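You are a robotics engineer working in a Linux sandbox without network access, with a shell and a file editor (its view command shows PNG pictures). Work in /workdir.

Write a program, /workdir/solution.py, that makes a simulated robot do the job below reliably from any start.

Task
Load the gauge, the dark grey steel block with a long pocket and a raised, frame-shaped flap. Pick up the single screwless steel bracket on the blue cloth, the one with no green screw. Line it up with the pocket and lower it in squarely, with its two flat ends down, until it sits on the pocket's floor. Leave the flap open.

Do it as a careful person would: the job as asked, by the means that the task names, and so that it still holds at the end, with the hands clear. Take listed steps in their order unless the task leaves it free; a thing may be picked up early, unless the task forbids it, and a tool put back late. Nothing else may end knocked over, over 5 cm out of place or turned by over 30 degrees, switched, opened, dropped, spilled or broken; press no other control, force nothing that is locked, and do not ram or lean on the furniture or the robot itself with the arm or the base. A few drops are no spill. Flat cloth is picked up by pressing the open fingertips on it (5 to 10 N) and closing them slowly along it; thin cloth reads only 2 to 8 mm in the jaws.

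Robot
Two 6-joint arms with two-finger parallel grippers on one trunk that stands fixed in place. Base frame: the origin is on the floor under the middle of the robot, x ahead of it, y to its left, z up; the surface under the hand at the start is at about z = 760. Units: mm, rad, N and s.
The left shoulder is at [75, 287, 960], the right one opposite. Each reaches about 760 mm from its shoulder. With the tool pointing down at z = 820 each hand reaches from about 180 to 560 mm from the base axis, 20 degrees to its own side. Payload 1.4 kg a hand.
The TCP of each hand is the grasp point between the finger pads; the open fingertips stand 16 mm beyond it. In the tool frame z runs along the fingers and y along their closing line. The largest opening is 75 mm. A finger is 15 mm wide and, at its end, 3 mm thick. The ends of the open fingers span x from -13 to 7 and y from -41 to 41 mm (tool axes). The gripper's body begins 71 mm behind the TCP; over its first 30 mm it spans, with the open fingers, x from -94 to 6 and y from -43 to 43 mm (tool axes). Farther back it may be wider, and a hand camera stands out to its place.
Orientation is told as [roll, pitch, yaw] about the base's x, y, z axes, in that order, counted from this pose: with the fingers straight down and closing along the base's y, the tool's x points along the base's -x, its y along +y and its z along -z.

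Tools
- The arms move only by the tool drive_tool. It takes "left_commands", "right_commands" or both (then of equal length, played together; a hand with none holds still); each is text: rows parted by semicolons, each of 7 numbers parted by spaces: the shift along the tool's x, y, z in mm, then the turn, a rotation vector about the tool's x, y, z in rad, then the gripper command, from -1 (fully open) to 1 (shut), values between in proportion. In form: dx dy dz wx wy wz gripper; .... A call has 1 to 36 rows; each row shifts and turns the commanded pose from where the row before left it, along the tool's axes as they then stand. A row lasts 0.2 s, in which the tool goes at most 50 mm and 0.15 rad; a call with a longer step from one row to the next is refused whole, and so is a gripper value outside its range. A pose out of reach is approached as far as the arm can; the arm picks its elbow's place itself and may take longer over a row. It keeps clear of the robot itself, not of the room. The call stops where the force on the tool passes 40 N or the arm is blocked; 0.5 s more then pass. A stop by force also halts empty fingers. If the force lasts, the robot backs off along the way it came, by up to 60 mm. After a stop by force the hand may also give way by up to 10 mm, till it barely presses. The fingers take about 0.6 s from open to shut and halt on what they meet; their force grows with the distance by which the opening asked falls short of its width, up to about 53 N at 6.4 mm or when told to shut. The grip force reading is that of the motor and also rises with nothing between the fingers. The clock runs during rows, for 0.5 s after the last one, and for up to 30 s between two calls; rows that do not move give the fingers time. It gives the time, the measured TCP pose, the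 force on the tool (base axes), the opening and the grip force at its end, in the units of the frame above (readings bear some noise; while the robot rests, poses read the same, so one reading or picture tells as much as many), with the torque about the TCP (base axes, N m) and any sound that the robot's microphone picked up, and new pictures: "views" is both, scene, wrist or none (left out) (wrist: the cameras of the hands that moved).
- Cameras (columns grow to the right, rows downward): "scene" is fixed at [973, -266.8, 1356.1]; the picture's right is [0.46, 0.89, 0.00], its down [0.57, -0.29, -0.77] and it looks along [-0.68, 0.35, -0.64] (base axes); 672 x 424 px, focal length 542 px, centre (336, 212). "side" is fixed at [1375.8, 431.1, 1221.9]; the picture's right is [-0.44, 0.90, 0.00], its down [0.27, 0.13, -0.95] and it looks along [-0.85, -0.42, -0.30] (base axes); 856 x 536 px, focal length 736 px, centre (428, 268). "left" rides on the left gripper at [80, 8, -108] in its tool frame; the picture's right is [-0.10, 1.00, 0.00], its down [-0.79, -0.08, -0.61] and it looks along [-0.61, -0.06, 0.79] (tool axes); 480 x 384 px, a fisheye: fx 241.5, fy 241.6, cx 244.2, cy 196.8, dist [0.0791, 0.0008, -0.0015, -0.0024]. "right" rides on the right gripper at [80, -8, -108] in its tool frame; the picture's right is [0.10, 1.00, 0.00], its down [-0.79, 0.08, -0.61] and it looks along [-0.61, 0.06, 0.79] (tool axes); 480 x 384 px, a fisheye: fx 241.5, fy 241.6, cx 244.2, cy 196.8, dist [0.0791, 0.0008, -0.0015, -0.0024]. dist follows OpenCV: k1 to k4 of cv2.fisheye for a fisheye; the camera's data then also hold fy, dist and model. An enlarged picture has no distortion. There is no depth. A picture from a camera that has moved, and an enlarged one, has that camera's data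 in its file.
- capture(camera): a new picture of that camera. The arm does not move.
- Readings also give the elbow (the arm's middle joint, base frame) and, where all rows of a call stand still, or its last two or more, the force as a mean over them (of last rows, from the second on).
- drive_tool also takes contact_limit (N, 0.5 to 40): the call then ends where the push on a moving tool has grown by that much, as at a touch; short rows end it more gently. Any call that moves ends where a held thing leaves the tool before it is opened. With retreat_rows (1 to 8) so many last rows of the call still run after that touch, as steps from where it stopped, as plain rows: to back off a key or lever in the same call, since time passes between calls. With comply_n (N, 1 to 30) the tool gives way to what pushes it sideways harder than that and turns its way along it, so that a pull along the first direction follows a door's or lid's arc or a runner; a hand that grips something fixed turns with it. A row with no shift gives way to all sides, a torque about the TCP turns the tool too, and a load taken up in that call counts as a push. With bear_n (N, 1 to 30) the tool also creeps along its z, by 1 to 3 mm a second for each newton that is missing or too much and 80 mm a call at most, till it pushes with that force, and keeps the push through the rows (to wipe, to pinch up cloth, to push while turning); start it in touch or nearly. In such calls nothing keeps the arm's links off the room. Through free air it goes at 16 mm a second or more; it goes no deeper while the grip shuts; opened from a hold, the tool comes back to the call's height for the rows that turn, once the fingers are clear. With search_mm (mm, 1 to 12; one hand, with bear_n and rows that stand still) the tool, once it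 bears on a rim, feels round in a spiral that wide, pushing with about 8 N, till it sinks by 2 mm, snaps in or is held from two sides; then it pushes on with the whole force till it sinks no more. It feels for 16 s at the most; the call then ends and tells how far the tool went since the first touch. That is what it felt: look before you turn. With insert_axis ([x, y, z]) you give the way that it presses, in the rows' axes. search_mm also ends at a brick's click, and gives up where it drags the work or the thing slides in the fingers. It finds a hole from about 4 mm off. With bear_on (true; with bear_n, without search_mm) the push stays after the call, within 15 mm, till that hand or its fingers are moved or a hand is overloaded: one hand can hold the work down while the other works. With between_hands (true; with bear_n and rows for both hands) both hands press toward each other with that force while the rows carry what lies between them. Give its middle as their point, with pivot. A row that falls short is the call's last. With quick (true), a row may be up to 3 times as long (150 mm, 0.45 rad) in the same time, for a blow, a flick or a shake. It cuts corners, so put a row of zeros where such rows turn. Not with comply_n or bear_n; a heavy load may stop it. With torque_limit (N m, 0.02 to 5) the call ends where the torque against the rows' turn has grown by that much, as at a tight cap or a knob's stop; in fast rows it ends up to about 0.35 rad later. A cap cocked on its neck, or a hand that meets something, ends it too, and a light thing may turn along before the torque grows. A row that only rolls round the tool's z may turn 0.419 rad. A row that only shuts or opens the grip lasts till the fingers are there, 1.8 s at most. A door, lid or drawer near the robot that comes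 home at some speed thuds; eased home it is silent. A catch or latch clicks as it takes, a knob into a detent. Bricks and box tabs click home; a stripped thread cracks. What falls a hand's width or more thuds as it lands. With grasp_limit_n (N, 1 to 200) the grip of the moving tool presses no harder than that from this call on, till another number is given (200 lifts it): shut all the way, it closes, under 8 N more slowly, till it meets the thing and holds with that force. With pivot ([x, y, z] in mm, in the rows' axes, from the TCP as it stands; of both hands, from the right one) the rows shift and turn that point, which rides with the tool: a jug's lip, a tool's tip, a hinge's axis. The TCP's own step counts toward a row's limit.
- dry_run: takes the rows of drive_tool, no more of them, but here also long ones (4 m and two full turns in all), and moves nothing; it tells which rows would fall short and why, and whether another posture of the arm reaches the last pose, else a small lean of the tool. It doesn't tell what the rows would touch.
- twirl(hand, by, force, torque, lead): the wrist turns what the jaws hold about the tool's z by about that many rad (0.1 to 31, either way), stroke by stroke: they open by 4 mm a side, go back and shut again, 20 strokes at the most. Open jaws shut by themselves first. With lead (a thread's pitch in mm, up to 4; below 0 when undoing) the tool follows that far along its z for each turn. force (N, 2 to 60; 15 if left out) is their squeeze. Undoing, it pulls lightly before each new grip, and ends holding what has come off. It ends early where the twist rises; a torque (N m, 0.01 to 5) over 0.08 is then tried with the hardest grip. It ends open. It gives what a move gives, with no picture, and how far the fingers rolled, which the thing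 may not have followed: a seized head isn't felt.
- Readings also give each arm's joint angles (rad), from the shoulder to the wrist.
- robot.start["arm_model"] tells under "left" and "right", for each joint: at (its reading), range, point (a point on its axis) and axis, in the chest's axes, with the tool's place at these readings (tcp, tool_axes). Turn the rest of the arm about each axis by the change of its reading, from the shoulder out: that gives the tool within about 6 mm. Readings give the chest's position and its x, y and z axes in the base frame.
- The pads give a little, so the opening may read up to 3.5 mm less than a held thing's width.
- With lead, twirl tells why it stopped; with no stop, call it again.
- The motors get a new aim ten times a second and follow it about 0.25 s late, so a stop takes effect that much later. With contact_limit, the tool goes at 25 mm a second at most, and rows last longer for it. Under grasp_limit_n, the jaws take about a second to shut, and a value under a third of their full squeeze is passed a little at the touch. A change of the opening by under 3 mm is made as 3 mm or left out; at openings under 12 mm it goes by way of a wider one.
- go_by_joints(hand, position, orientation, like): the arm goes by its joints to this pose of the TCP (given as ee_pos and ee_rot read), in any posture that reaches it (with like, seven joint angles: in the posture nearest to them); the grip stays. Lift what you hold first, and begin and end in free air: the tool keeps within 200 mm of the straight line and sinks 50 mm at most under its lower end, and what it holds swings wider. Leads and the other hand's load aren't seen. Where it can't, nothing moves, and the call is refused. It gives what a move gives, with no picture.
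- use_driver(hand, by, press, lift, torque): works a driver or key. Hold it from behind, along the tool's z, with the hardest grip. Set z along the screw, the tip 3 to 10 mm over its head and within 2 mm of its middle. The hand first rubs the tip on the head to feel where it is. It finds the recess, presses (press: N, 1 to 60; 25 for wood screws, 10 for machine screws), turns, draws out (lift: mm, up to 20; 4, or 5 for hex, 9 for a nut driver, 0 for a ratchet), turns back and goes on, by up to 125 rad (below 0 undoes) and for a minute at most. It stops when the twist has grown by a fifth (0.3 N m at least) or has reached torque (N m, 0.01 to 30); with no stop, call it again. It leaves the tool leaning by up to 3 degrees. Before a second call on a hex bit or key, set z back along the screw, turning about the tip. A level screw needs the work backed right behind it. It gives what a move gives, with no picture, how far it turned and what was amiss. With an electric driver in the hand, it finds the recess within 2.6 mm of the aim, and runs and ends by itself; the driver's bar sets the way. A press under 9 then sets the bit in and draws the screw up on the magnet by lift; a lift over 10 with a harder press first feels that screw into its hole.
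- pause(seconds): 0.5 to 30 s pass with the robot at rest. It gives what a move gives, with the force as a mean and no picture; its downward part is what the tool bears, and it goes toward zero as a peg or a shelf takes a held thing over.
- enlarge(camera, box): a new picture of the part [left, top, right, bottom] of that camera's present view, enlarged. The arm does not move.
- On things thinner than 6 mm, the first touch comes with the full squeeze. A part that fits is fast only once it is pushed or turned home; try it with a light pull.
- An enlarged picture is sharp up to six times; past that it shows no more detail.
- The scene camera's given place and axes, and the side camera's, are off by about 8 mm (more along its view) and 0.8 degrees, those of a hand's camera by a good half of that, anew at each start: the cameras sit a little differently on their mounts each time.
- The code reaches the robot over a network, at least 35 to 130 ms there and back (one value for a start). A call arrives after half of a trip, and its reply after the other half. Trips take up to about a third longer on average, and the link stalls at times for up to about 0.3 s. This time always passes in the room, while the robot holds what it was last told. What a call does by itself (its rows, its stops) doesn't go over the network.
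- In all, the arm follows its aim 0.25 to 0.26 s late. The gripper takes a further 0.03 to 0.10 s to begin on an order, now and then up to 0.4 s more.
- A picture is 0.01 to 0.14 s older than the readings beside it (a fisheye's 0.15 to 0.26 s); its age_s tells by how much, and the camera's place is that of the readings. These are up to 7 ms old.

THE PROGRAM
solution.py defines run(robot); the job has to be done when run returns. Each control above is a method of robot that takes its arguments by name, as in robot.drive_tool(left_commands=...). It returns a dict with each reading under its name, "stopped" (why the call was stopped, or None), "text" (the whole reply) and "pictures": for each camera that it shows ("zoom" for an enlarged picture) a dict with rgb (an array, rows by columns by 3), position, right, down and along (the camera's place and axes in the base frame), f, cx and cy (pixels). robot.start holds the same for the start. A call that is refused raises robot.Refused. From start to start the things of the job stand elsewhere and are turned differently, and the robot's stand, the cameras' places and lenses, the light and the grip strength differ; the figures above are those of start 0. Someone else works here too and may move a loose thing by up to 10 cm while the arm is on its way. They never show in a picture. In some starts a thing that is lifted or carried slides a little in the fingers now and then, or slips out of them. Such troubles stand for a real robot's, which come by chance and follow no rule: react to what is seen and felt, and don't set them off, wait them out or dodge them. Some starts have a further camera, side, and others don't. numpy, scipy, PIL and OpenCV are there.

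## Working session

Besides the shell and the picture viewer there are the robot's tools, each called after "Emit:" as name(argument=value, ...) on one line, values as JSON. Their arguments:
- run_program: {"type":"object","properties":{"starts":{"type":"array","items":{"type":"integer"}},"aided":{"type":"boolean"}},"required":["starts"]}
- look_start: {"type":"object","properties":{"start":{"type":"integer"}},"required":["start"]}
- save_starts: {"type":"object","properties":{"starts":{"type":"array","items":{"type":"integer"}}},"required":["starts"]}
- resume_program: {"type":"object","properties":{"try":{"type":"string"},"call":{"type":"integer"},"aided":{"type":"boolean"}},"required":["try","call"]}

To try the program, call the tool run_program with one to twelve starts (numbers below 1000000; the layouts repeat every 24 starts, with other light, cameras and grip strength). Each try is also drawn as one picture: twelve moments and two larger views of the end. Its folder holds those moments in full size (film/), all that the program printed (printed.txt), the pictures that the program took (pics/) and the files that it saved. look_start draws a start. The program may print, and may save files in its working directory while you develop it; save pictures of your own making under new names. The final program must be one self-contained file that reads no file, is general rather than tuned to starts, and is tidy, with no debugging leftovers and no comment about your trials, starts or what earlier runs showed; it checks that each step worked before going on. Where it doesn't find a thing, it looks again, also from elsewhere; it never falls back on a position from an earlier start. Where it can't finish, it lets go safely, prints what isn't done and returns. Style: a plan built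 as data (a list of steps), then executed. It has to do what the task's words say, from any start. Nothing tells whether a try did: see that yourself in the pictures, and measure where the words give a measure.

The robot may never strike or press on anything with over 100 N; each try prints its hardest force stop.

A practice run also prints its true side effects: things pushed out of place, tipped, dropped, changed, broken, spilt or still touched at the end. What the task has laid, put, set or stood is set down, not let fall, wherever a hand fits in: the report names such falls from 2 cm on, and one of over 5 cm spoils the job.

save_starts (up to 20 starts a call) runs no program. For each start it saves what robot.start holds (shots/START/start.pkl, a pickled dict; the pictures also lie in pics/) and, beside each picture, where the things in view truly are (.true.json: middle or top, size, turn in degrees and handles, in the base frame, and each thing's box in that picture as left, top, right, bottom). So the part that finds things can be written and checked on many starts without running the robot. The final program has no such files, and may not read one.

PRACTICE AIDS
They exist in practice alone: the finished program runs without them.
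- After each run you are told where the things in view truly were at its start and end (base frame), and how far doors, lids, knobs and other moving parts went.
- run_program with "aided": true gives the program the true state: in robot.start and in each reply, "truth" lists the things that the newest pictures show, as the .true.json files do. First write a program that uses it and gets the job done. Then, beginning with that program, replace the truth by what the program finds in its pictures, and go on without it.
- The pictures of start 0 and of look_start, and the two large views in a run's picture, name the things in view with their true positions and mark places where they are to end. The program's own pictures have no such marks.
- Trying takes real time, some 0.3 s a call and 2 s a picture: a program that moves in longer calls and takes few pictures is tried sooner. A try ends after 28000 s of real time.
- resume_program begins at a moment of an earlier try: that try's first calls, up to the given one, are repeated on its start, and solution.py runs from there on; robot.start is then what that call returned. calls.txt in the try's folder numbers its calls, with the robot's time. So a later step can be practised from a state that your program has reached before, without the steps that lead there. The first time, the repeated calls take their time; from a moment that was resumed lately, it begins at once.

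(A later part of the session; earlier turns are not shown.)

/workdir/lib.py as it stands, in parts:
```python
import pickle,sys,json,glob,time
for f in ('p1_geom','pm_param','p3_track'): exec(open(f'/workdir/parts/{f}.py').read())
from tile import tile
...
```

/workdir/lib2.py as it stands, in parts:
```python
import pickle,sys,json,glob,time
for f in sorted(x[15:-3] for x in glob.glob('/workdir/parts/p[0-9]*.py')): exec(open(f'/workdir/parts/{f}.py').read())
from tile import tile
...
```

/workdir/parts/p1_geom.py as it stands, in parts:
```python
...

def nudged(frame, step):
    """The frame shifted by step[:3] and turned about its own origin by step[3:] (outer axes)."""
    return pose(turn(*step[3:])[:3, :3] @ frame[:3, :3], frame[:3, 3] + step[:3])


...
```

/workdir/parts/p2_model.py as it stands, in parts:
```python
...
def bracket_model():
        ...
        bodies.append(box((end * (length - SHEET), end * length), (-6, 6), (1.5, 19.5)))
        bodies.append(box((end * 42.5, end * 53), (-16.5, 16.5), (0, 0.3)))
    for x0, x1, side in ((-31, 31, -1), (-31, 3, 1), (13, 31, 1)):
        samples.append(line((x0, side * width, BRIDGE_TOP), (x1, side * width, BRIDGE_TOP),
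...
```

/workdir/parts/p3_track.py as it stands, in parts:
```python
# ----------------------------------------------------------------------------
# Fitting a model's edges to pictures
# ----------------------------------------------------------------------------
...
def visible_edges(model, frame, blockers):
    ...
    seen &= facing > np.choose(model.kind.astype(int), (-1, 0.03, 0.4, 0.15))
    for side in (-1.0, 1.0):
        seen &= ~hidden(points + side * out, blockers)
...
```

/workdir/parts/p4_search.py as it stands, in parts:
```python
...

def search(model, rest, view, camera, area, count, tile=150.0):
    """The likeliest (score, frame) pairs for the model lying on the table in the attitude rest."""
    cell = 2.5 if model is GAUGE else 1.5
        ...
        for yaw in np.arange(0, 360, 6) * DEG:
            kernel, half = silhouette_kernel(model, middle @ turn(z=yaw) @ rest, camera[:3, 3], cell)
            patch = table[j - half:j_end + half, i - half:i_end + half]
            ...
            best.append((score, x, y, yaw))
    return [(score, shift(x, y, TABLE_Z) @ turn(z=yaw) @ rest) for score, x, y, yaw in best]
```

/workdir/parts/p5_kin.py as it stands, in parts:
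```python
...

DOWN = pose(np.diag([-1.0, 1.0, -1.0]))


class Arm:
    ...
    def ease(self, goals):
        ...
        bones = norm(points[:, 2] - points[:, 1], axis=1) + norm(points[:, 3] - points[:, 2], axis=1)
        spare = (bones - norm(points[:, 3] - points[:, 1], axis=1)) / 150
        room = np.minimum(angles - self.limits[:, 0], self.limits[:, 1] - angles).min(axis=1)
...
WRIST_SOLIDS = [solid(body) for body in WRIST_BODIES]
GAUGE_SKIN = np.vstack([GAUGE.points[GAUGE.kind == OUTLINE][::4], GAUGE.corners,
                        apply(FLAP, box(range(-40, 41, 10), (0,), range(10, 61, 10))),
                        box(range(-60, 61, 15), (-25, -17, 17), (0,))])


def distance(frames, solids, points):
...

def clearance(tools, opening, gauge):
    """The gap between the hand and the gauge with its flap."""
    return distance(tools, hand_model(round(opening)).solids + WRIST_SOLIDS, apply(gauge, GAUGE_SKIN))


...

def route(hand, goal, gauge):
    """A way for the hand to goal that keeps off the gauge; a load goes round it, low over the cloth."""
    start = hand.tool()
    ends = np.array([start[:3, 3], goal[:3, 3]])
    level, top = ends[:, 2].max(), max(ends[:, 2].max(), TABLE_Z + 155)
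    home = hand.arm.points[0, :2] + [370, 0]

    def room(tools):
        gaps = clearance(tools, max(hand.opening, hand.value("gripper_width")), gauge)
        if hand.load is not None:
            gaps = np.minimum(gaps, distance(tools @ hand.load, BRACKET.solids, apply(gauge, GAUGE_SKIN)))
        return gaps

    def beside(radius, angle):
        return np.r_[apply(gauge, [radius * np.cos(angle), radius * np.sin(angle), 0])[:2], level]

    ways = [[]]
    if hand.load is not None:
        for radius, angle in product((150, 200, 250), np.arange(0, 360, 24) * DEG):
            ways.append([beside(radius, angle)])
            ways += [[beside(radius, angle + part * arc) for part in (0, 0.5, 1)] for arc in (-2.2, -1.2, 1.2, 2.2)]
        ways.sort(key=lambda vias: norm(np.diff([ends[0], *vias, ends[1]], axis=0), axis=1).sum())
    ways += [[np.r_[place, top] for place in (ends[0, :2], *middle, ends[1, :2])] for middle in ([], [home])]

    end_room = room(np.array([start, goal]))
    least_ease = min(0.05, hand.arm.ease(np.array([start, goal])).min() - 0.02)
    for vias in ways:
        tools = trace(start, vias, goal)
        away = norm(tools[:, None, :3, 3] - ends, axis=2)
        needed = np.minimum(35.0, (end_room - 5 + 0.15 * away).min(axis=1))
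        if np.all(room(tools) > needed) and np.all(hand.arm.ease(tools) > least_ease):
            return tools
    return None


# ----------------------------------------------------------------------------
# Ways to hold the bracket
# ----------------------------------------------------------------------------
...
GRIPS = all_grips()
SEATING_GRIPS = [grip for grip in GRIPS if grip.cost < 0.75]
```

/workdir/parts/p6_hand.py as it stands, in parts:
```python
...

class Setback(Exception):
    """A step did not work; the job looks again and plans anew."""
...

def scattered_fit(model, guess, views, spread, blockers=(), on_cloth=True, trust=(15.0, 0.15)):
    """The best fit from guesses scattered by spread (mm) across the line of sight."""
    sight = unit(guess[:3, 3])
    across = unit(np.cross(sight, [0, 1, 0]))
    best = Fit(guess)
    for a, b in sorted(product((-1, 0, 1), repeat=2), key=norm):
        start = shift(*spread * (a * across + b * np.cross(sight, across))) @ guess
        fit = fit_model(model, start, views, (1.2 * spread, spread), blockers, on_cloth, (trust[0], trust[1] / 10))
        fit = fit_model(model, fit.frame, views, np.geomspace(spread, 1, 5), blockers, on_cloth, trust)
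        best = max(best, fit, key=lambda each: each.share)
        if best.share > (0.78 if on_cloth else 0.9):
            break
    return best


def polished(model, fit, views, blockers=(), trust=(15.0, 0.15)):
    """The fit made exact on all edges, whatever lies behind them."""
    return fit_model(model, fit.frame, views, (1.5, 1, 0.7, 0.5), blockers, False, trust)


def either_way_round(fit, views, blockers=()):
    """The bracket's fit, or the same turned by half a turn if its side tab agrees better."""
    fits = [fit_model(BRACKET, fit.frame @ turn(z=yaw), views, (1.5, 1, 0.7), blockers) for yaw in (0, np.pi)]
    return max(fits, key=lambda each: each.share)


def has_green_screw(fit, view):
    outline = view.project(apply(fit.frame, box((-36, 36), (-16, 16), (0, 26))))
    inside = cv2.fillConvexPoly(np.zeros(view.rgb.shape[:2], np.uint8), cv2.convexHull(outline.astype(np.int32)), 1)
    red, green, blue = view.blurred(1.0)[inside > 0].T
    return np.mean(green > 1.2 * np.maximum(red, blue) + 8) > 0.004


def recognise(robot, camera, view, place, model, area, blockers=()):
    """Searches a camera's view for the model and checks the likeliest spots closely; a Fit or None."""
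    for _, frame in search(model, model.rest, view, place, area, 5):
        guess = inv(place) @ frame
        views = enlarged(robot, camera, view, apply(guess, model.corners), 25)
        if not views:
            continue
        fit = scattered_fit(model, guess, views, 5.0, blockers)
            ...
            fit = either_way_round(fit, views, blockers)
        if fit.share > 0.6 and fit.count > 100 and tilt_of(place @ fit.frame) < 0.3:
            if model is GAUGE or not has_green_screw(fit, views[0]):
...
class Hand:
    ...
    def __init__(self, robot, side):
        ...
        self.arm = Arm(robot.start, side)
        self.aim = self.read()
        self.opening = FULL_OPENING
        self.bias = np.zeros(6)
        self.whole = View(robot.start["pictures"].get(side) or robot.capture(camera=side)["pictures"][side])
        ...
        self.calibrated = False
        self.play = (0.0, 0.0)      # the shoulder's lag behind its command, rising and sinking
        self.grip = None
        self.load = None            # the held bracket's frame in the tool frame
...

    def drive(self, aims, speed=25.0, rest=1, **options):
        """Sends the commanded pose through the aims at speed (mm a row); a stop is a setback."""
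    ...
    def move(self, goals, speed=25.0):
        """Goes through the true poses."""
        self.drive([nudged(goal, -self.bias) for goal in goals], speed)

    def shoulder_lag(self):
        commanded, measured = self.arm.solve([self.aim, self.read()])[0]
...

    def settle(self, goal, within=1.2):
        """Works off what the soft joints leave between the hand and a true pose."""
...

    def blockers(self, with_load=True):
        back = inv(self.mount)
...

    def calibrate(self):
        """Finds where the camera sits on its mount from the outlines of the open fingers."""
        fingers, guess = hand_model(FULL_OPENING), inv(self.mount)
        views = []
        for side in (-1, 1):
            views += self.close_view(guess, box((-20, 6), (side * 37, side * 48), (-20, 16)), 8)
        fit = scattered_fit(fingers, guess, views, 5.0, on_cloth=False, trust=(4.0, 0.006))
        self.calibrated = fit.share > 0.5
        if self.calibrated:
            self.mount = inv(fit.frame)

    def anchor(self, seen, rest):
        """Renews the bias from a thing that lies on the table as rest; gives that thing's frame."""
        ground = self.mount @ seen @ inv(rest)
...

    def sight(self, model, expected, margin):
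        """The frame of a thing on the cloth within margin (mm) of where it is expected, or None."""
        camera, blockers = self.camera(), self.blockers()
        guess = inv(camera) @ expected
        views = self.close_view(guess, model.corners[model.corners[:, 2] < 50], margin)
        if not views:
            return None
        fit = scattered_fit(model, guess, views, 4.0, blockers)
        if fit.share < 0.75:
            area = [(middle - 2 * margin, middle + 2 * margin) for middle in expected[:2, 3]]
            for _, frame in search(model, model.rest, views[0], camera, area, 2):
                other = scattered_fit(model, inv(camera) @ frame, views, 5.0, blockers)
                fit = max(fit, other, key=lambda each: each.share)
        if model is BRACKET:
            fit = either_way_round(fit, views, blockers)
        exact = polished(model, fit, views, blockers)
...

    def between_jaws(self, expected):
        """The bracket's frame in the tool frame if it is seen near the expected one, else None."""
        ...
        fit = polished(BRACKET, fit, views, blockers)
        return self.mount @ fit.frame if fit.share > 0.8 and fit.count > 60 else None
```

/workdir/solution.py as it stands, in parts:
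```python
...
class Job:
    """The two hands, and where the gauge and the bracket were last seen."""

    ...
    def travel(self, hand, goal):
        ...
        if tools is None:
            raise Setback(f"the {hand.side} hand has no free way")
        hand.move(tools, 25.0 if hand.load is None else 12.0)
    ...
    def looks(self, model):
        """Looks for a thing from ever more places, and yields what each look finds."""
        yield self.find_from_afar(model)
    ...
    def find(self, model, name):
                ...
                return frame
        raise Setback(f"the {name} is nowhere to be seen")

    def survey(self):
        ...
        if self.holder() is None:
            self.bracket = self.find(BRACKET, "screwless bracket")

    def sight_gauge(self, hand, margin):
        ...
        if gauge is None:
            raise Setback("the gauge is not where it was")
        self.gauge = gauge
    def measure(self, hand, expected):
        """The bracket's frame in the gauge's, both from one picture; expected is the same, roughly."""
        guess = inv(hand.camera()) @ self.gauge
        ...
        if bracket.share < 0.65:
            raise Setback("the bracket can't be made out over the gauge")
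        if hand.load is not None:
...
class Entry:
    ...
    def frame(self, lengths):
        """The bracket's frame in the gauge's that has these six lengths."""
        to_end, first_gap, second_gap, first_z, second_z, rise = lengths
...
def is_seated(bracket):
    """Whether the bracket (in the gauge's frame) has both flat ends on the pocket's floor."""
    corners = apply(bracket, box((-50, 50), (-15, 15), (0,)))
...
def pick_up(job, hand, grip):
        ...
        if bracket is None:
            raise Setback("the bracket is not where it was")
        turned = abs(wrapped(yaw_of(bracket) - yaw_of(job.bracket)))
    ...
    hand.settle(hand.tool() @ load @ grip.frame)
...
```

```bash
cd /workdir && python3 - <<'E'
def sub(p,*pairs):
    s=open(p).read()
    for a,b in pairs:
        assert s.count(a)==1,(p,a,s.count(a));s=s.replace(a,b)
    open(p,'w').write(s)
def between(p,a,b,new):
    s=open(p).read();i=s.index(a);j=s.index(b,i) if b else len(s);open(p,'w').write(s[:i]+new+s[j:])
open('ed.py','w').write('''def sub(p,*pairs):
    p='/workdir/parts/'+p+'.py';s=open(p).read()
    for a,b in pairs:
        assert s.count(a)==1,(p,a,s.count(a));s=s.replace(a,b)
    open(p,'w').write(s)
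def between(p,a,b,new):
    p='/workdir/parts/'+p+'.py';s=open(p).read();i=s.index(a);j=s.index(b,i) if b else len(s);open(p,'w').write(s[:i]+new+s[j:])
''')
E
python3 - <<'E'
import sys;sys.path.insert(0,'/workdir')
from ed import *
sub('p2_model',('''        bodies.append(box((end * 42.5, end * 53), (-16.5, 16.5), (0, 0.3)))
''','''        bodies.append(box((end * length, end * 42.5), (-7.6, 7.6), (0, 0.3)))
        bodies.append(box((end * 42.5, end * 53), (-16.5, 16.5), (0, 0.3)))
'''))
sub('p3_track',('for side in (-1.0, 1.0):','for side in (-1.6, 1.6):'))
sub('p1_geom',('''    """The frame shifted by step[:3] and turned about its own origin by step[3:] (outer axes)."""
    return pose(turn(*step[3:])[:3, :3] @ frame[:3, :3], frame[:3, 3] + step[:3])
''','''    """The frames shifted by step[:3] and turned about their own origins by step[3:] (outer axes)."""
    result = turn(*step[3:]) @ frames
    result[..., :3, 3] = np.asarray(frames)[..., :3, 3] + step[:3]
    return result
'''),('def nudged(frame, step)','def nudged(frames, step)'))

sub('p5_kin',('axis=1)) / 150','axis=1)) / 220'),
('''GAUGE_SKIN = np.vstack([GAUGE.points[GAUGE.kind == OUTLINE][::4], GAUGE.corners,
                        apply(FLAP, box(range(-40, 41, 10), (0,), range(10, 61, 10))),
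                        box(range(-60, 61, 15), (-25, -17, 17), (0,))])
''','''GAUGE_SKIN = np.vstack([GAUGE.points[GAUGE.kind == OUTLINE][::4], GAUGE.corners,
                        apply(FLAP, box(range(-40, 41, 10), (0,), range(10, 61, 10))),
                        box(range(-60, 61, 15), (-25, -18.3, 18.3), (0,))])
FLAP_SKIN = GAUGE_SKIN[GAUGE_SKIN[:, 2] > 10]
'''),
('''def clearance(tools, opening, gauge):
    """The gap between the hand and the gauge with its flap."""
    return distance(tools, hand_model(round(opening)).solids + WRIST_SOLIDS, apply(gauge, GAUGE_SKIN))
''','''def clearance(tools, opening, gauge, skin=GAUGE_SKIN):
    """The gap between the hand and the gauge with its flap."""
    return distance(tools, hand_model(round(opening)).solids + WRIST_SOLIDS, apply(gauge, skin))


def camera_height(tools):
    """How far the hand's camera stays over the table."""
    return (tools[:, 2, :3] @ WRIST_BODIES[0].T).min(axis=1) + tools[:, 2, 3] - TABLE_Z
'''))
between('p5_kin','def route(','# ------','''def route(hand, goal, gauge):
    """A way for the hand to goal that keeps off the flap; a load goes round it, low over the cloth."""
    start = hand.tool()
    ends = np.array([start[:3, 3], goal[:3, 3]])
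    level, top = ends[:, 2].max(), max(ends[:, 2].max(), TABLE_Z + 160)

    def room(tools):
        gaps = clearance(tools, max(hand.opening, hand.value("gripper_width")), gauge, FLAP_SKIN)
        if hand.load is not None:
            gaps = np.minimum(gaps, distance(tools @ hand.load, BRACKET.solids, apply(gauge, FLAP_SKIN)))
        return gaps

    def beside(radius, angle):
        return np.r_[apply(gauge, [radius * np.cos(angle), 30 + radius * np.sin(angle), 0])[:2], level]

    ways = [[]]
    if hand.load is not None:
        for radius, angle in product((120, 160, 210, 260), np.arange(0, 360, 20) * DEG):
            ways.append([beside(radius, angle)])
            ways += [[beside(radius, angle + part * arc) for part in (0, 0.5, 1)] for arc in (-2.1, -1.0, 1.0, 2.1)]
        ways.sort(key=lambda vias: norm(np.diff([ends[0], *vias, ends[1]], axis=0), axis=1).sum())
    for inward, middle in product((0, 0.2, 0.4), ([], [hand.home])):
        first, last = ends[:, :2] + inward * (hand.home - ends[:, :2])
        ways.append([np.r_[place, top] for place in (first, *middle, last)])

    end_room = room(np.array([start, goal]))
    least_ease = min(0.04, hand.ease([start, goal]).min() - 0.02)
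    for slope, vias in product((0.15, 0.03), ways):
        tools = trace(start, vias, goal)
        away = norm(tools[:, None, :3, 3] - ends, axis=2)
        needed = np.minimum(30.0, (np.minimum(0.8 * end_room, end_room - 1) + slope * away).min(axis=1))
        if all(np.all(room(tools[::k]) > needed[::k]) and np.all(hand.ease(tools[::k]) > least_ease) for k in (5, 1)):
            return tools
    return None


''')

between('p6_hand','def scattered_fit','def has_green','''def scattered_fit(model, guess, views, spread, blockers=(), on_cloth=True, trust=(15.0, 0.15)):
    """The best fit from guesses scattered by spread (mm) across the line of sight."""
    sight = unit(guess[:3, 3])
    across = unit(np.cross(sight, [0, 1, 0]))
    best = Fit(guess)
    for a, b in AROUND:
        start = shift(*spread * (a * across + b * np.cross(sight, across))) @ guess
        fit = fit_model(model, start, views, (1.2 * spread, spread), blockers, on_cloth, (trust[0], trust[1] / 10))
        best = best_of(best, fit_model(model, fit.frame, views, np.geomspace(spread, 1, 5), blockers, on_cloth, trust))
        if best.share > (0.75 if on_cloth else 0.9):
            break
    return best


def rough_fits(model, guess, views, blockers, camera, margin):
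    """Yields fits for a thing on the cloth from guesses ever farther off, up to twice the margin."""
    yield scattered_fit(model, guess, views, 4.0, blockers)
    for a, b in AROUND:
        start = guess @ shift(0.6 * margin * a, 0.6 * margin * b)
        fit = fit_model(model, start, views, (14, 10, 7, 5), blockers, trust=(20, 20, 5, 0.02, 0.02, 0.04))
        yield fit_model(model, fit.frame, views, (4, 3, 2), blockers)
    area = [(middle - 2 * margin, middle + 2 * margin) for middle in (camera @ guess)[:2, 3]]
    for frame in search(model, views[0], camera, area, 2):
        yield scattered_fit(model, inv(camera) @ frame, views, 5.0, blockers)


def polished(model, fit, views, blockers=(), trust=(15.0, 0.15)):
    """The fit made exact on all edges, whatever lies behind them."""
    return fit_model(model, fit.frame, views, (1.5, 1, 0.7, 0.5), blockers, False, trust)


def first_sound(model, fits, views, blockers):
    """The first of the fits that is sound once polished, or else the best."""
    best = Fit(np.eye(4))
    for fit in fits:
        best = best_of(polished(model, fit, views, blockers), best)
        if best.share > 0.85 and best.count > 80:
            break
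    return best


def either_way_round(fit, views, blockers=(), on_cloth=True):
    """The bracket's fit, or the same turned by half a turn if its side tab agrees better."""
    return best_of(*(fit_model(BRACKET, fit.frame @ turn(z=yaw), views, (1.5, 1, 0.7, 0.5), blockers, on_cloth)
                     for yaw in (0, np.pi)))


''')
sub('p4_search',('def search(model, rest, view, camera, area, count, tile=150.0):\n    """The likeliest (score, frame) pairs for the model lying on the table in the attitude rest."""','def search(model, view, camera, area, count, tile=150.0):\n    """The likeliest frames for the model standing on the cloth."""'),
('turn(z=yaw) @ rest, camera','turn(z=yaw) @ model.rest, camera'),
('[(score, shift(x, y, TABLE_Z) @ turn(z=yaw) @ rest) for score, x, y, yaw in best]','[shift(x, y, TABLE_Z) @ turn(z=yaw) @ model.rest for _, x, y, yaw in best]'))
sub('p6_hand',('for _, frame in search(model, model.rest, view, place, area, 5):','for frame in search(model, view, place, area, 5):'),
('class Setback(Exception):','AROUND = sorted(product((-1, 0, 1), repeat=2), key=norm)\n\n\nclass Setback(Exception):'),
('fit.share > 0.6 and fit.count > 100','fit.share > 0.55 and fit.count > 100'),
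('''        self.aim = self.read()
        self.opening = FULL_OPENING
''','''        self.home = self.arm.points[0, :2] + [370, 0]
        self.aim = self.read()
        self.opening = FULL_OPENING
'''),
('''    def drive(self, aims''','''    def ease(self, tools):
        return self.arm.ease(nudged(tools, -self.bias))

    def within_reach(self, tool):
        """The tool frame, drawn in toward the arm's easiest place as far as need be."""
        way = self.home - tool[:2, 3]
        tools = [shift(*part * way) @ tool for part in (0, 0.1, 0.2, 0.3)]
        return tools[np.argmax(np.minimum(self.ease(tools), 0.08))]

    def drive(self, aims'''),
('self.drive([nudged(goal, -self.bias) for goal in goals], speed)','self.drive(nudged(goals, -self.bias), speed)'))
between('p6_hand','    def shoulder_lag','    def settle','''    def lags(self):
        """How far each joint trails its command."""
        commanded, measured = self.arm.solve([self.aim, self.read()])[0]
        return commanded - measured

    def feel_play(self):
        """Raises and lowers the arm a little to learn how far its shoulder trails either way."""
        angles = self.arm.solve(self.aim)[0]
        for way, change in enumerate((-0.045, 0.045)):
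            angles[0, SHOULDER] += change
            self.drive(self.arm.forward(angles)[0], 4.0)
            self.play[way, SHOULDER] = self.lags()[SHOULDER]

    def creep(self, step, wiggle=0.0):
        """A small step (see nudged), then a dying wiggle (rad) about the upright.

        The shoulder's play is taken up first, and a part of the strain beyond the joints' play
        is let off, so that the push stays light where the steps go against a wall.
        """
        (before, after), met = self.arm.solve([self.aim, nudged(self.aim, step)])
        if not met.all():
            raise Setback(f"the {self.side} hand is at the end of its reach")
        lags, change = self.lags(), (after - before)[SHOULDER]
        within_play = np.clip(lags, *self.play)
        after -= 0.3 * (lags - within_play)
        if abs(change) > 0.002:
            slack = self.play[int(change > 0), SHOULDER] - within_play[SHOULDER]
            after[SHOULDER] += np.sign(slack) * max(0.0, 0.8 * abs(slack) - 0.003)
        aim = self.arm.forward(after[None])[0][0]
        swings = [nudged(aim, [0, 0, 0, 0, 0, wiggle * part]) for part in (1, -1, 0.8, -0.7, 0.5, -0.4, 0) if wiggle]
        self.drive([aim, *swings], 8.0 if wiggle else 3.0)

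''')
sub('p6_hand',('''        self.play = (0.0, 0.0)      # the shoulder's lag behind its command, rising and sinking
''','''        self.play = np.outer((-1, 1), np.full(6, 0.008))    # the lags that friction alone can hold
'''))
sub('p5_kin',('DOWN = pose(np.diag([-1.0, 1.0, -1.0]))\n','DOWN = pose(np.diag([-1.0, 1.0, -1.0]))\nSHOULDER = 1    # the joint that lifts the arm\n'))
between('p6_hand','    def calibrate','    def anchor','''    def calibrate(self):
        """Finds where the camera sits on its mount from the outlines of the open fingers."""
        fingers, trust = hand_model(FULL_OPENING), (8.0, 0.006)
        rough = scattered_fit(fingers, inv(self.mount), [self.whole], 5.0, on_cloth=False, trust=trust)
        guess = rough.frame if rough.share > 0.7 else inv(self.mount)
        views = []
        for side in (-1, 1):
            views += self.close_view(guess, box((-20, 6), (side * 37, side * 48), (-20, 16)), 8)
        fine = scattered_fit(fingers, guess, views, 2.0, on_cloth=False, trust=trust)
        self.calibrated = fine.share > 0.6
        self.mount = inv(fine.frame if self.calibrated else guess)

''')
between('p6_hand','    def sight(','    def between_jaws','''    def sight(self, model, expected, margin):
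        """The frame of a thing on the cloth within margin (mm) of where it is expected, or None."""
        camera, blockers = self.camera(), self.blockers()
        guess = inv(camera) @ expected
        views = self.close_view(guess, model.corners[model.corners[:, 2] < 50], margin)
        if not views:
            return None
        fit = first_sound(model, rough_fits(model, guess, views, blockers, camera, margin), views, blockers)
        if model is BRACKET:
            fit = either_way_round(fit, views, blockers, on_cloth=False)
        if fit.share < 0.68 or fit.count < 120 or tilt_of(camera @ fit.frame) > 0.2:
            return None
        return self.anchor(fit.frame, model.rest)

''')
sub('p6_hand',('fit.share > 0.8 and fit.count > 60','fit.share > 0.75 and fit.count > 60'))
E
cat > parts/p7_job.py <<'E'
# ----------------------------------------------------------------------------
# What is known of the table
# ----------------------------------------------------------------------------

CARRY_HEIGHT = 37.0     # of the bracket's flat ends over the cloth
LOOK_HEIGHT = 115.0     # a hand that is raised by this much passes over the flap
PARKING = {"left": shift(280, 380, 1000) @ DOWN, "right": shift(280, -380, 1000) @ DOWN}
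LOOKOUTS = [(side, as_tool([x, sign * y, 970, 0, -lean * DEG, -sign * heading * DEG]))
            for x, y, lean, heading in ((470, 130, 15, 20), (420, 30, 10, 35), (560, 170, 30, 15), (450, 300, 10, 0))
            for side, sign in (("right", -1), ("left", 1))]


class Job:
    """The two hands, and where the gauge and the bracket were last seen."""

    def __init__(self, robot):
        self.robot = robot
        self.hands = {side: Hand(robot, side) for side in PARKING}
        self.errors = {name: np.zeros(6) for name in ("scene", "side") if name in robot.start["pictures"]}
        self.afar = {}              # the gauge's frame as a fixed camera last told it
        self.gauge = self.bracket = None
        self.regrip = False         # the present hold would not seat it
        self.seated = False

    def holder(self):
        return next((hand for hand in self.hands.values() if hand.load is not None), None)

    def view(self, camera):
        return View(self.robot.capture(camera=camera)["pictures"][camera])

    def travel(self, hand, goal):
        tools = trace(hand.tool(), [], goal) if self.gauge is None else route(hand, goal, self.gauge)
        if tools is None:
            raise Setback(f"the {hand.side} hand has no free way")
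        hand.move(tools, 25.0 if hand.load is None else 12.0)

    def park(self, but=None):
        for side, hand in self.hands.items():
            if hand is not but and hand.load is None and norm(gap(hand.tool(), PARKING[side])[:3]) > 40:
                self.travel(hand, PARKING[side])

    def send(self, hand, goal):
        """Brings an empty hand, wide open, to a place from which it is to look."""
        self.park(but=hand)
        hand.opening = FULL_OPENING
        self.travel(hand, hand.within_reach(goal))
        if not hand.calibrated:
            hand.calibrate()

    def find_from_afar(self, model):
        for camera, error in self.errors.items():
            view = self.view(camera)
            fit = recognise(self.robot, camera, view, view.place, model, WORK_AREA)
            if fit:
                frame, eye = view.place @ fit.frame @ inv(model.rest), view.place[:3, 3]
                ray = frame[:3, 3] - eye
                frame = shift(*eye + ray * (TABLE_Z - eye[2]) / ray[2]) @ turn(z=yaw_of(frame)) @ model.rest
                if model is GAUGE:
                    self.afar = {camera: frame}
                return nudged(frame, error)
        return None

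    def find_by_hand(self, hand, model):
        fit = recognise(self.robot, hand.side, self.view(hand.side), hand.camera(), model, WORK_AREA, hand.blockers())
        return hand.anchor(fit.frame, model.rest) if fit else None

    def looks(self, model):
        """Looks for a thing from ever more places, and yields what each look finds."""
        yield self.find_from_afar(model)
        for hand in self.hands.values():
            yield self.find_by_hand(hand, model)
        self.park()
        yield self.find_from_afar(model)
        for side, lookout in LOOKOUTS:
            if self.holder() is None:
                self.send(self.hands[side], lookout)
                yield self.find_by_hand(self.hands[side], model)

    def find(self, model, name):
        for frame in self.looks(model):
            if frame is not None:
                return frame
        raise Setback(f"the {name} is nowhere to be seen")

    def survey(self):
        if self.holder():
            gauge = self.find_from_afar(GAUGE)
            if gauge is not None and norm(gap(gauge, self.gauge) * [1, 1, 0, 0, 0, 100]) > 30:
                self.gauge = gauge
        else:
            self.gauge = self.find(GAUGE, "gauge")
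            self.bracket = self.find(BRACKET, "screwless bracket")

    def sight_gauge(self, hand, margin):
        gauge = hand.sight(GAUGE, self.gauge, margin)
        if gauge is None:
            raise Setback("the gauge is not where it was")
        self.gauge = gauge

    def measure(self, hand, expected):
        """The bracket's frame in the gauge's, both from one picture; expected is the same, roughly."""
        guess = inv(hand.camera()) @ self.gauge
        views = hand.close_view(guess, GAUGE.corners[GAUGE.corners[:, 2] < 10], 10)
        fingers = hand.blockers(False)
        blockers = fingers + [(BRACKET.solids, guess @ expected)]
        gauge = first_sound(GAUGE, near_fits(GAUGE, guess, views, blockers, True, (8.0, 0.03)), views, blockers)
        if gauge.share < 0.6:
            raise Setback("the gauge is not where it was")
        self.gauge = hand.anchor(gauge.frame, GAUGE.rest)
        guess = gauge.frame @ expected if hand.load is None else inv(hand.mount) @ hand.load
        blockers = fingers + [(POCKET_WALLS + GAUGE.solids[1:], gauge.frame)]
        bracket = polished(BRACKET, Fit(guess), views, blockers, (1.0, 0.02))
        if bracket.share < 0.85:
            others = near_fits(BRACKET, guess, views, blockers, False, (5.0, 0.1))
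            bracket = best_of(bracket, first_sound(BRACKET, others, views, blockers))
        if bracket.share < 0.6:
            raise Setback("the bracket can't be made out over the gauge")
        if hand.load is not None:
            hand.load = hand.mount @ bracket.frame
        return inv(gauge.frame) @ bracket.frame


# ----------------------------------------------------------------------------
# Entering the pocket
# ----------------------------------------------------------------------------

# The pocket is tighter than the arm is exact, so its walls do the last of the lining up. The
# bracket's place is told by six lengths (mm): its gap to the leading end wall, the gaps of its
# leading and trailing end to the leading side wall, the heights of these two corners over the
# rim, and how much higher its other side is. A stage steers toward aim until the lengths have
# been under done in as many looks as it asks for.
Stage = namedtuple("Stage", "aim done looks wiggle")
ANY = np.inf
HOVER = np.array((4.0, 3.0, 3.0, 3.5, 8.5, 4.5))
STAGES = [
    Stage((3.5, 2.7, 2.7, -4.0, 1.5, 4.5), (ANY, ANY, ANY, -2.2, ANY, ANY), 1, 0.0),    # first corner in
    Stage((-1.8, 2.0, 2.2, -3.7, 1.5, 4.5), (1.2, ANY, ANY, -1.2, ANY, ANY), 2, 0.0),   # up to the end wall
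    Stage((-1.2, 1.5, 1.7, -4.0, -4.0, 4.5), (ANY, ANY, ANY, -1.5, -2.2, ANY), 1, 0.0),  # second corner in
    Stage((0.3, -1.8, -1.8, -3.7, -3.7, 4.0), (ANY, 1.4, 1.4, -1.5, -1.5, ANY), 2, 0.018),  # up to the side wall
    Stage((0.3, -0.8, -0.8, -7.5, -7.5, -0.5), (ANY, ANY, ANY, -4.8, -4.8, 1.0), 2, 0.018),  # down to the floor
]
WAITING = shift(0, -28, CARRY_HEIGHT - RIM_HEIGHT)


class Entry:
    """A way to enter the pocket: which way round the bracket is, and which of its corners leads."""

    def __init__(self, flip, end, side):
        self.flip, self.end, self.side = turn(z=np.pi * flip), end, side

    def lengths(self, bracket):
        x, y = self.end * BRACKET_HALF[0], self.side * BRACKET_HALF[1]
        first, second, third = apply(bracket @ self.flip, [(x, y, 0), (-x, y, 0), (x, -y, 0)])
        return np.array([POCKET_HALF[0] - self.end * first[0], POCKET_HALF[1] - self.side * first[1],
                         POCKET_HALF[1] - self.side * second[1], first[2], second[2], third[2] - first[2]])

    def frame(self, lengths):
        """The bracket's frame in the gauge's that has these six lengths."""
        to_end, first_gap, second_gap, first_z, second_z, rise = lengths
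        length, width = BRACKET_HALF
        corner = shift(self.end * (POCKET_HALF[0] - to_end), self.side * (POCKET_HALF[1] - first_gap), first_z)
        attitude = (turn(z=self.end * self.side * (second_gap - first_gap) / (2 * length))
                    @ turn(y=self.end * (second_z - first_z) / (2 * length)) @ turn(-self.side * rise / (2 * width)))
        return corner @ attitude @ shift(-self.end * length, -self.side * width) @ self.flip


ENTRIES = [Entry(*each) for each in product((0, 1), (-1, 1), (-1, 1))]


def is_seated(bracket):
    """Whether the bracket (in the gauge's frame) has both flat ends on the pocket's floor."""
    corners = apply(bracket, box((-50, 50), (-15, 15), (0,)))
    return norm(bracket[:2, 3]) < 2.5 and np.all(np.abs(corners[:, 2] + POCKET_DEPTH) < 2.0)


# ----------------------------------------------------------------------------
# Choosing hands, grips and places
# ----------------------------------------------------------------------------

def ease_merit(ease, least):
    return np.where(ease > least, np.log(np.clip(ease, 0.01, 0.3) / 0.3), -np.inf)


def least_room(tools, openings, gauge, wanted):
    """The least clearance in each wanted row of tool frames."""
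    room = np.zeros(len(tools))
    for opening in set(openings):
        index = np.flatnonzero(wanted & (openings == opening))
        room[index] = clearance(tools[index], opening, gauge).reshape(-1, tools.shape[1]).min(axis=1)
    return room


def pick_merits(hand, grips, brackets, gauge, strict=True):
    """How well the hand can take the bracket (one frame, or one for each grip) by each grip."""
    tools = brackets @ np.array([grip.frame for grip in grips])
    tools = np.stack([shift(z=z) @ tools for z in (0, 30, 60)], axis=1)
    ease = np.minimum(hand.ease(tools[:, 0]), hand.ease(tools[:, 2]))
    merits = 0.7 * ease_merit(ease, 0.06 if strict else 0.02) - [grip.cost for grip in grips]
    room = least_room(tools, np.array([grip.opening for grip in grips]), gauge, np.isfinite(merits))
    return merits + np.where(room > (5 if strict else 3), np.minimum(room - 20, 0) / 10, -np.inf)


def entry_merits(hand, grips, gauge, strict=True):
    """How well the hand can seat the bracket in each grip (rows) by each entry (columns)."""
    brackets = np.array([[shift(z=-POCKET_DEPTH) @ entry.flip, entry.frame(STAGES[0].aim), WAITING @ entry.flip]
                         for entry in ENTRIES])
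    tools = np.concatenate([gauge @ brackets @ grip.frame for grip in grips])
    ease = (hand.ease(tools).reshape(-1, 3) + [0, 0, 0.04]).min(axis=1)
    merits = 1.3 * ease_merit(ease * (camera_height(tools[:, 1]) > 14), 0.07 if strict else 0.045)
    openings = np.repeat([loosened(grip) for grip in grips], len(ENTRIES))
    widths = np.repeat([grip.width for grip in grips], len(ENTRIES))
    room = np.minimum(least_room(tools[:, :1], openings, gauge, np.isfinite(merits)),
                      least_room(tools[:, 1:2], widths, gauge, np.isfinite(merits)) - 2)
    merits += np.where(room > (1 if strict else -1), np.minimum(room - 5, 0) / 5, -np.inf)
    outward = unit(((gauge[:3, 3] - hand.arm.points[0]) @ gauge[:3, :3])[:2])
    return merits.reshape(len(grips), -1) + [0.15 * (outward @ (entry.end, entry.side) - 1) for entry in ENTRIES]


def best_entry(job, hand, entries=ENTRIES):
    """The best of the entries for the hold that the hand truly has."""
    merits = entry_merits(hand, [hand.hold()], job.gauge, strict=False)[0]
    merit, index = max((merits[ENTRIES.index(entry)], k) for k, entry in enumerate(entries))
    if merit == -np.inf:
        raise Setback("this hold does not reach into the pocket")
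    return entries[index]


def free_spots(job):
    """Frames on bare cloth, away from the gauge, where the bracket could be set down, and their costs."""
    view, cell = job.view("scene"), 5.0
    xs, ys = (np.arange(low, high, cell) for low, high in WORK_AREA)
    x, y = np.meshgrid(xs, ys)
    taken = table_map(view, view.place, xs, ys)
    taken[np.hypot(x - job.bracket[0, 3], y - job.bracket[1, 3]) < 90] = 0
    taken = cv2.blur(taken, (33, 33), borderType=cv2.BORDER_REPLICATE)
    spots, costs = [], []
    for row, column in product(range(0, len(ys), 8), range(0, len(xs), 8)):
        place = np.array([xs[column], ys[row], TABLE_Z])
        beside = apply(inv(job.gauge), place)
        if 170 < norm(beside) < 380 and 340 < place[0] < 600:
            for yaw in np.arange(0, 360, 20) * DEG:
                spots.append(shift(*place) @ turn(z=yaw))
                way = gap(job.bracket, spots[-1])
                length = norm(beside) + max(beside[1], 0) + norm(way[:2]) + 40 * abs(way[5])
                costs.append(30 * taken[row, column] + length / 800)
    return np.array(spots), np.array(costs)


# ----------------------------------------------------------------------------
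# The steps
# ----------------------------------------------------------------------------

def look_over(job, hand, hold):
    """Looks down at the gauge with the hand turned as it will be for seating the bracket."""
    job.send(hand, job.gauge @ shift(0, -28, LOOK_HEIGHT) @ hold)
    job.sight_gauge(hand, 40)
    for camera, frame in job.afar.items():
        if norm(gap(frame, job.gauge) * [1, 1, 0, 0, 0, 200]) < 45:
            job.errors[camera] = gap(frame, job.gauge)


def pick_up(job, hand, grip):
    job.send(hand, shift(z=LOOK_HEIGHT) @ job.bracket @ grip.frame)
    gauge = hand.sight(GAUGE, job.gauge, 25) if norm(gap(job.gauge, job.bracket)[:2]) < 200 else None
    gauge = job.gauge if gauge is None else gauge
    for height, margin in ((50, 40), (20, 15), (0, 12)):
        bracket = hand.sight(BRACKET, job.bracket, margin)
        if bracket is None:
            raise Setback("the bracket is not where it was")
        turned = abs(wrapped(yaw_of(bracket) - yaw_of(job.bracket)))
        job.bracket = bracket
        if turned > 0.5 or pick_merits(hand, [grip], bracket, gauge, strict=False)[0] == -np.inf:
            raise Setback("the bracket needs another grip")
        goal = shift(z=height) @ bracket @ grip.frame
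        hand.opening = grip.opening
        hand.move([shift(z=0.7 * (hand.tool() - goal)[2, 3]) @ goal, shift(z=2) @ goal], 10.0)
        hand.settle(goal, 1.2 + height / 20)

    load = hand.between_jaws(inv(hand.tool()) @ job.bracket)
    if load is None or norm((grip.frame @ load)[:3, 3]) > 8:
        raise Setback("the bracket is not between the fingers")
    hand.settle(hand.tool() @ load @ grip.frame)
    hand.grip = grip
    hand.set_opening(0.0, grasp_limit_n=grip.force)
    if not hand.holds():
        raise Setback("the fingers did not close on the bracket")
    hand.load = inv(grip.frame)
    hand.move([shift(z=CARRY_HEIGHT) @ hand.tool()], 8.0)
    check_hold(hand)


def check_hold(hand):
    load = hand.between_jaws(hand.load) if hand.holds() else None
    if load is None:
        raise Setback("the bracket has shifted in the fingers")
    hand.load = load


def set_down(job, hand, spot):
    job.travel(hand, shift(z=CARRY_HEIGHT) @ spot @ inv(hand.load))
    check_hold(hand)
    hand.move([shift(z=14) @ spot @ inv(hand.load)], 6.0)
    heights = [hand.read()[2, 3]]
    while len(heights) < 4 or heights[-4] - heights[-1] > 2.0 or (hand.tool() @ hand.load)[2, 3] > TABLE_Z + 10:
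        if len(heights) > 16:
            raise Setback("the bracket did not come down on the cloth")
        hand.drive([shift(z=-3) @ hand.aim], 3.0)
        heights.append(hand.read()[2, 3])
    job.bracket = spot
    hand.release()
    hand.rise(LOOK_HEIGHT)


def line_up(job, hand):
    """Brings the bracket over the gauge, on the side that is free of the flap."""
    job.survey()
    job.regrip = True
    flip = best_entry(job, hand).flip
    job.travel(hand, job.gauge @ WAITING @ flip @ inv(hand.load))
    hand.feel_play()
    check_hold(hand)
    job.sight_gauge(hand, 20)


def lower_in(job, hand):
    for _ in range(5):
        held = inv(job.gauge) @ hand.tool() @ hand.load
        entry = best_entry(job, hand, [each for each in ENTRIES if (held @ each.flip)[0, 0] > 0])
        start = job.gauge @ shift(0, -3, 7) @ entry.frame(HOVER) @ inv(hand.load)
        hand.drive([nudged(hand.aim, gap(hand.tool(), start))], 4.0)
        if feel_way_in(job, hand, entry):
            return
        hand.drive([hand.read(), shift(z=20) @ hand.read()], 4.0)
    raise Setback("the bracket would not enter the pocket")


def feel_way_in(job, hand, entry):
    """Steers the bracket through the stages by sight; false if it sticks or jumps out again."""
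    def look():
        return entry.lengths(job.measure(hand, inv(job.gauge) @ hand.tool() @ hand.load))

    lengths = look()
    for stage in STAGES:
        passed = 0
        for _ in range(16 if stage is STAGES[0] else 8):
            if stage is not STAGES[0] and lengths[3] > 0:
                return False
            astray = lengths[3] > -1.5 and not (0.7 < lengths[0] < 8 and 0.7 < lengths[1] < 6.5)
            change = (HOVER if astray and stage is STAGES[0] else stage.aim) - lengths
            change[3:5] -= min(0.0, change[3:5].mean() + 4.5)
            goal = job.gauge @ entry.frame(lengths + 0.8 * change) @ inv(hand.load)
            hand.creep(gap(hand.tool(), goal), stage.wiggle)
            lengths = look()
            passed += np.all(lengths < stage.done)
            if passed == stage.looks:
                break
        else:
            return False
    return True


def let_go(job, hand):
    job.bracket = hand.tool() @ hand.load
    hand.release()
    tool, away = hand.tool(), -job.gauge[:3, 1]
    hand.move([shift(z=22) @ tool, shift(*12 * away + [0, 0, 50]) @ tool], 5.0)


def inspect(job, hand):
    bracket = job.measure(hand, inv(job.gauge) @ job.bracket)
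    job.bracket = job.gauge @ bracket
    if not is_seated(bracket):
        raise Setback("the bracket does not sit on the pocket's floor")
    job.seated = True


def withdraw(job, hand):
    hand.rise(LOOK_HEIGHT - 40)
    job.park()


# ----------------------------------------------------------------------------
# The plan
# ----------------------------------------------------------------------------

Step = namedtuple("Step", "words action arguments")


def make_plan(job):
    """The steps from the present state on; the bracket changes hands or grips on the cloth if need be."""
    holder = job.holder()
    if holder:
        job.bracket = holder.tool() @ holder.load
        holds = [(0.0, holder, holder.hold())]
    else:
        job.regrip = False
        holds = [(merit, hand, grip) for hand in job.hands.values()
                 for merit, grip in zip(pick_merits(hand, GRIPS, job.bracket, job.gauge), GRIPS) if merit > -np.inf]
    seatings = []
    for hand in job.hands.values():
        options = [(-grip.cost - 1.2, grip, True) for grip in GRIPS if can_seat(grip)]
        options += [(merit, grip, False) for merit, who, grip in holds
                    if who is hand and can_seat(grip) and not job.regrip]
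        for (merit, grip, relayed), row in zip(options, entry_merits(hand, [each[1] for each in options], job.gauge)):
            seatings.append((merit + row.max(), hand, grip, ENTRIES[row.argmax()], relayed))
    merit, hand, grip, entry, relayed = max(seatings, key=lambda seating: seating[0])
    if not holds or merit == -np.inf:
        raise Setback(f"the {'pocket' if holds else 'bracket'} is out of reach")

    look = Step("look at the gauge", look_over, (hand, entry.flip @ grip.frame))
    pick = Step("pick up the bracket", pick_up, (hand, grip))
    plan = [] if holder else [look, pick]
    if relayed:
        _, giver, first_grip = max(holds, key=lambda hold: hold[0])
        spots, costs = free_spots(job)
        merits = sum(pick_merits(who, [how] * len(spots), spots, job.gauge)
                     for who, how in ((giver, first_grip), (hand, grip))) - costs
        if merits.max() == -np.inf:
            raise Setback("there is no room to change the grip")
        fetch = Step("pick up the bracket", pick_up, (giver, first_grip))
        put = Step("set it down for a better grip", set_down, (giver, spots[merits.argmax()]))
        plan = [put, look, pick] if holder else [look, fetch, put, pick]
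    return plan + [Step("line it up with the pocket", line_up, (hand,)),
                   Step("lower it to the pocket's floor", lower_in, (hand,)),
                   Step("let go of it", let_go, (hand,)),
                   Step("see that it sits", inspect, (hand,)),
                   Step("take the hands clear", withdraw, (hand,))]


def recover(job):
    """Brings the hands back into free air after a setback."""
    for hand in job.hands.values():
        if hand.grip is not None and not hand.holds():
            hand.release()
        lowest = TABLE_Z + 25 + (LOOK_HEIGHT if hand.load is None else CARRY_HEIGHT)
        if hand.tool()[2, 3] < lowest - 8:
            hand.rise(lowest - hand.tool()[2, 3])


def run(robot):
    job = Job(robot)
    trouble = None
    for _ in range(5):
        doing = "find the gauge and the bracket"
        try:
            if trouble:
                recover(job)
            job.survey()
            for doing, action, arguments in make_plan(job):
                action(job, *arguments)
            return
        except (Setback, robot.Refused) as error:
            trouble = f"could not {doing}: {error}"
            print(trouble)


E
python3 - <<'E'
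import sys;sys.path.insert(0,'/workdir')
from ed import *
sub('p5_kin',('''SEATING_GRIPS = [grip for grip in GRIPS if grip.cost < 0.75]
''','''

def can_seat(grip):
    return grip.cost < 0.75


def loosened(grip):
    """The opening at which the fingers let go."""
    return min(FULL_OPENING, grip.width + 14)
'''))
sub('p6_hand',('''    def blockers(self''','''    def hold(self):
        """The grip as it truly is."""
        return self.grip._replace(frame=inv(self.load))

    def release(self):
        """Takes the strain off the arm, so that it doesn't spring aside, and opens the fingers."""
        self.drive([self.read()], 4.0)
        opening, self.load, self.grip = loosened(self.grip), None, None
        self.set_opening(opening)

    def rise(self, height):
        tool = self.tool()
        self.move([shift(z=min(height, 50)) @ tool] + [self.within_reach(shift(z=height) @ tool)] * (height > 50), 10.0)

    def blockers(self'''))
sub('p6_hand',('''        self.move([shift(z=min(height, 50)) @ tool] + [self.within_reach(shift(z=height) @ tool)] * (height > 50), 10.0)
''','''        goals = [shift(z=min(height, 50)) @ tool]
        if height > 50:
            goals.append(self.within_reach(shift(z=height) @ tool))
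        self.move(goals, 10.0)
'''),
('def rough_fits(','''def near_fits(model, guess, views, blockers, on_cloth, trust):
    """Yields fits for a thing whose place is known within some millimetres."""
    yield fit_model(model, guess, views, (3, 2.2), blockers, on_cloth, trust)
    for spread in (2.0, 4.0):
        yield scattered_fit(model, guess, views, spread, blockers, on_cloth, trust)


def rough_fits('''))
E
cat > t11.py <<'E'
from lib2 import *
class Rb:
    def __init__(s,d): s.start=d
    def capture(s,camera): return s.start
def desc(a):
    if isinstance(a,Hand): return a.side[0]
    if isinstance(a,Grip): return 'w%.0f %s'%(a.width,','.join(map(str,(as_vector(a.frame)*[1,1,1,57.3,57.3,57.3]).round()[[0,3,4,5]].astype(int))))
    return ','.join(map(str,np.r_[a[:2,3],yaw_of(a)/DEG].round().astype(int)))
def rt(h,goal,G):
    r=route(h,goal,G);h.tool=lambda:goal
    return ' NOROUTE' if r is None else ' n%d'%len(r)+(' TOP' if h.load is not None and r[:,2,3].max()>880 else '')
def sim(d,B,G):
    j=Job(Rb(d));j.gauge=G;j.bracket=B
    try: p=make_plan(j)
    except Setback as e: return 'FAIL '+str(e)
    o=[]
    for st in p[:-4]:
        h=st.arguments[0]
        if st.action is look_over:
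            T=h.within_reach(G@shift(0,-28,LOOK_HEIGHT)@st.arguments[1]);o.append('look %.2f'%h.ease(T)[0]+rt(h,T,G));continue
        o.append(' '.join(map(desc,st.arguments)))
        if st.action is pick_up:
            g=st.arguments[1];h.load=None;o[-1]+=' e%.2f'%h.ease(B@g.frame)[0]+rt(h,h.within_reach(shift(z=LOOK_HEIGHT)@B@g.frame),G);T=shift(z=CARRY_HEIGHT)@B@g.frame;h.tool=lambda T=T:T;h.load=inv(g.frame);h.grip=g;h.opening=0;h.value=lambda n,g=g:g.width
        elif st.action is set_down: B=st.arguments[1];o[-1]+=rt(h,shift(z=CARRY_HEIGHT)@B@g.frame,G)
        else:
            e=best_entry(j,h);goal=G@WAITING@e.flip@g.frame
            o[-1]+=' %d,%d e%.2f %.2f room %.0f'%(e.end,e.side,h.ease(G@e.frame(STAGES[0].aim)@g.frame)[0],h.ease(goal)[0],clearance(G@shift(z=-6)@e.flip@g.frame,loosened(g),G)[0])+rt(h,goal,G)
    return ' | '.join(o)
if __name__=='__main__':
  for s in range(24):
    t=time.time();r=sim(*load(s));print(s,'%.0fs'%(time.time()-t),r)
E
python3 t11.py
```

```text
0 1s look 0.18 n18 | l w67 0,0,-44,-90 e0.20 n9 | l 1,-1 e0.30 0.28 room 10 n9
1 1s look 0.28 n17 | r w67 0,0,-44,-90 e0.43 n14 | r -1,-1 e0.40 0.38 room 10 n14
2 2s look 0.19 n11 | l w67 0,0,-48,90 e0.37 n24 | l 430,-80,-140 n11 | r w67 0,0,-16,-90 e0.30 n15 | r -1,-1 e0.30 0.33 room 7 n25 TOP
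3 2s look 0.25 n11 | l w67 0,0,-48,90 e0.53 n13 | l 430,-40,-100 n4 | r w67 0,0,-12,90 e0.39 n14 | r 1,-1 e0.36 0.40 room 11 n36
4 2s look 0.10 n12 | l w12 -16,0,-12,0 e0.49 n13 | l 390,40,-80 n5 | r w67 0,0,-20,90 e0.43 n14 | r 1,-1 e0.08 0.06 room 3 n12
5 1s look 0.12 n12 | l w12 -12,0,-12,180 e0.47 n11 | l -1,-1 e0.32 0.26 room 2 n23
6 2s look 0.18 n20 | l w67 0,0,0,-90 e0.36 n13 | l 390,120,-40 n41 TOP | r w67 0,0,-32,90 e0.44 n14 | r 1,-1 e0.30 0.32 room 9 n28
7 1s look 0.15 n15 | l w12 -17,0,-20,0 e0.57 n14 | l 1,-1 e0.26 0.29 room 2 n16
8 1s look 0.30 n11 | r w67 0,0,-16,-90 e0.30 n15 | r 1,-1 e0.41 0.45 room 7 n38
9 1s look 0.24 n11 | l w12 -8,0,-48,180 e0.24 n19 | l 350,40,-140 n17 | r w67 0,0,-16,90 e0.30 n17 | r -1,-1 e0.36 0.38 room 7 n15
10 1s look 0.37 n20 | r w67 0,0,-16,-90 e0.35 n9 | r -1,-1 e0.53 0.56 room 7 n13
11 1s look 0.72 n12 | l w12 -8,0,-48,180 e0.18 n18 | l 390,0,-140 n14 | r w67 0,0,-36,90 e0.25 n11 | r -1,1 e0.62 0.88 room 11 n11
12 1s look 0.45 n13 | r w67 0,0,-40,90 e0.39 n22 | r 1,1 e0.43 0.58 room 11 n25
13 1s look 0.44 n17 | l w67 0,0,-44,-90 e0.52 n11 | l -1,1 e0.32 0.56 room 10 n11
14 1s look 0.09 n17 | l w12 31,0,-48,-168 e0.13 n18 | l 390,0,40 n15 | r w67 0,0,-44,90 e0.25 n26 | r -1,-1 e0.20 0.19 room 10 n26
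15 1s look 0.43 n29 | l w67 0,0,-36,-90 e0.86 n11 | l 1,1 e0.30 0.56 room 11 n11
16 1s look 0.47 n18 | r w67 0,0,-44,90 e0.32 n21 | r 1,1 e0.65 0.47 room 10 n30 TOP
17 1s look 0.65 n8 | r w67 0,0,-16,90 e0.18 n12 | r 1,-1 e0.91 0.88 room 7 n14
18 1s look 0.16 n12 | l w12 -17,0,-20,0 e0.71 n12 | l 1,-1 e0.17 0.19 room 2 n17
19 1s look 0.29 n29 | l w67 0,0,-40,-90 e0.90 n18 | l 1,1 e0.31 0.42 room 11 n18
20 1s look 0.48 n11 | l w12 -20,0,-44,0 e0.34 n16 | l 510,40,-40 n6 | r w67 0,0,-40,90 e0.45 n10 | r 1,1 e0.35 0.61 room 11 n13
21 1s look 0.92 n12 | r w67 0,0,-44,90 e0.32 n18 | r 1,1 e0.82 0.81 room 10 n18
22 1s look 0.88 n10 | r w67 0,0,-36,-90 e0.36 n20 | r 1,1 e0.89 0.68 room 11 n23
23 1s look 0.31 n12 | r w67 0,0,-12,90 e0.36 n15 | r -1,-1 e0.45 0.46 room 11 n15
```

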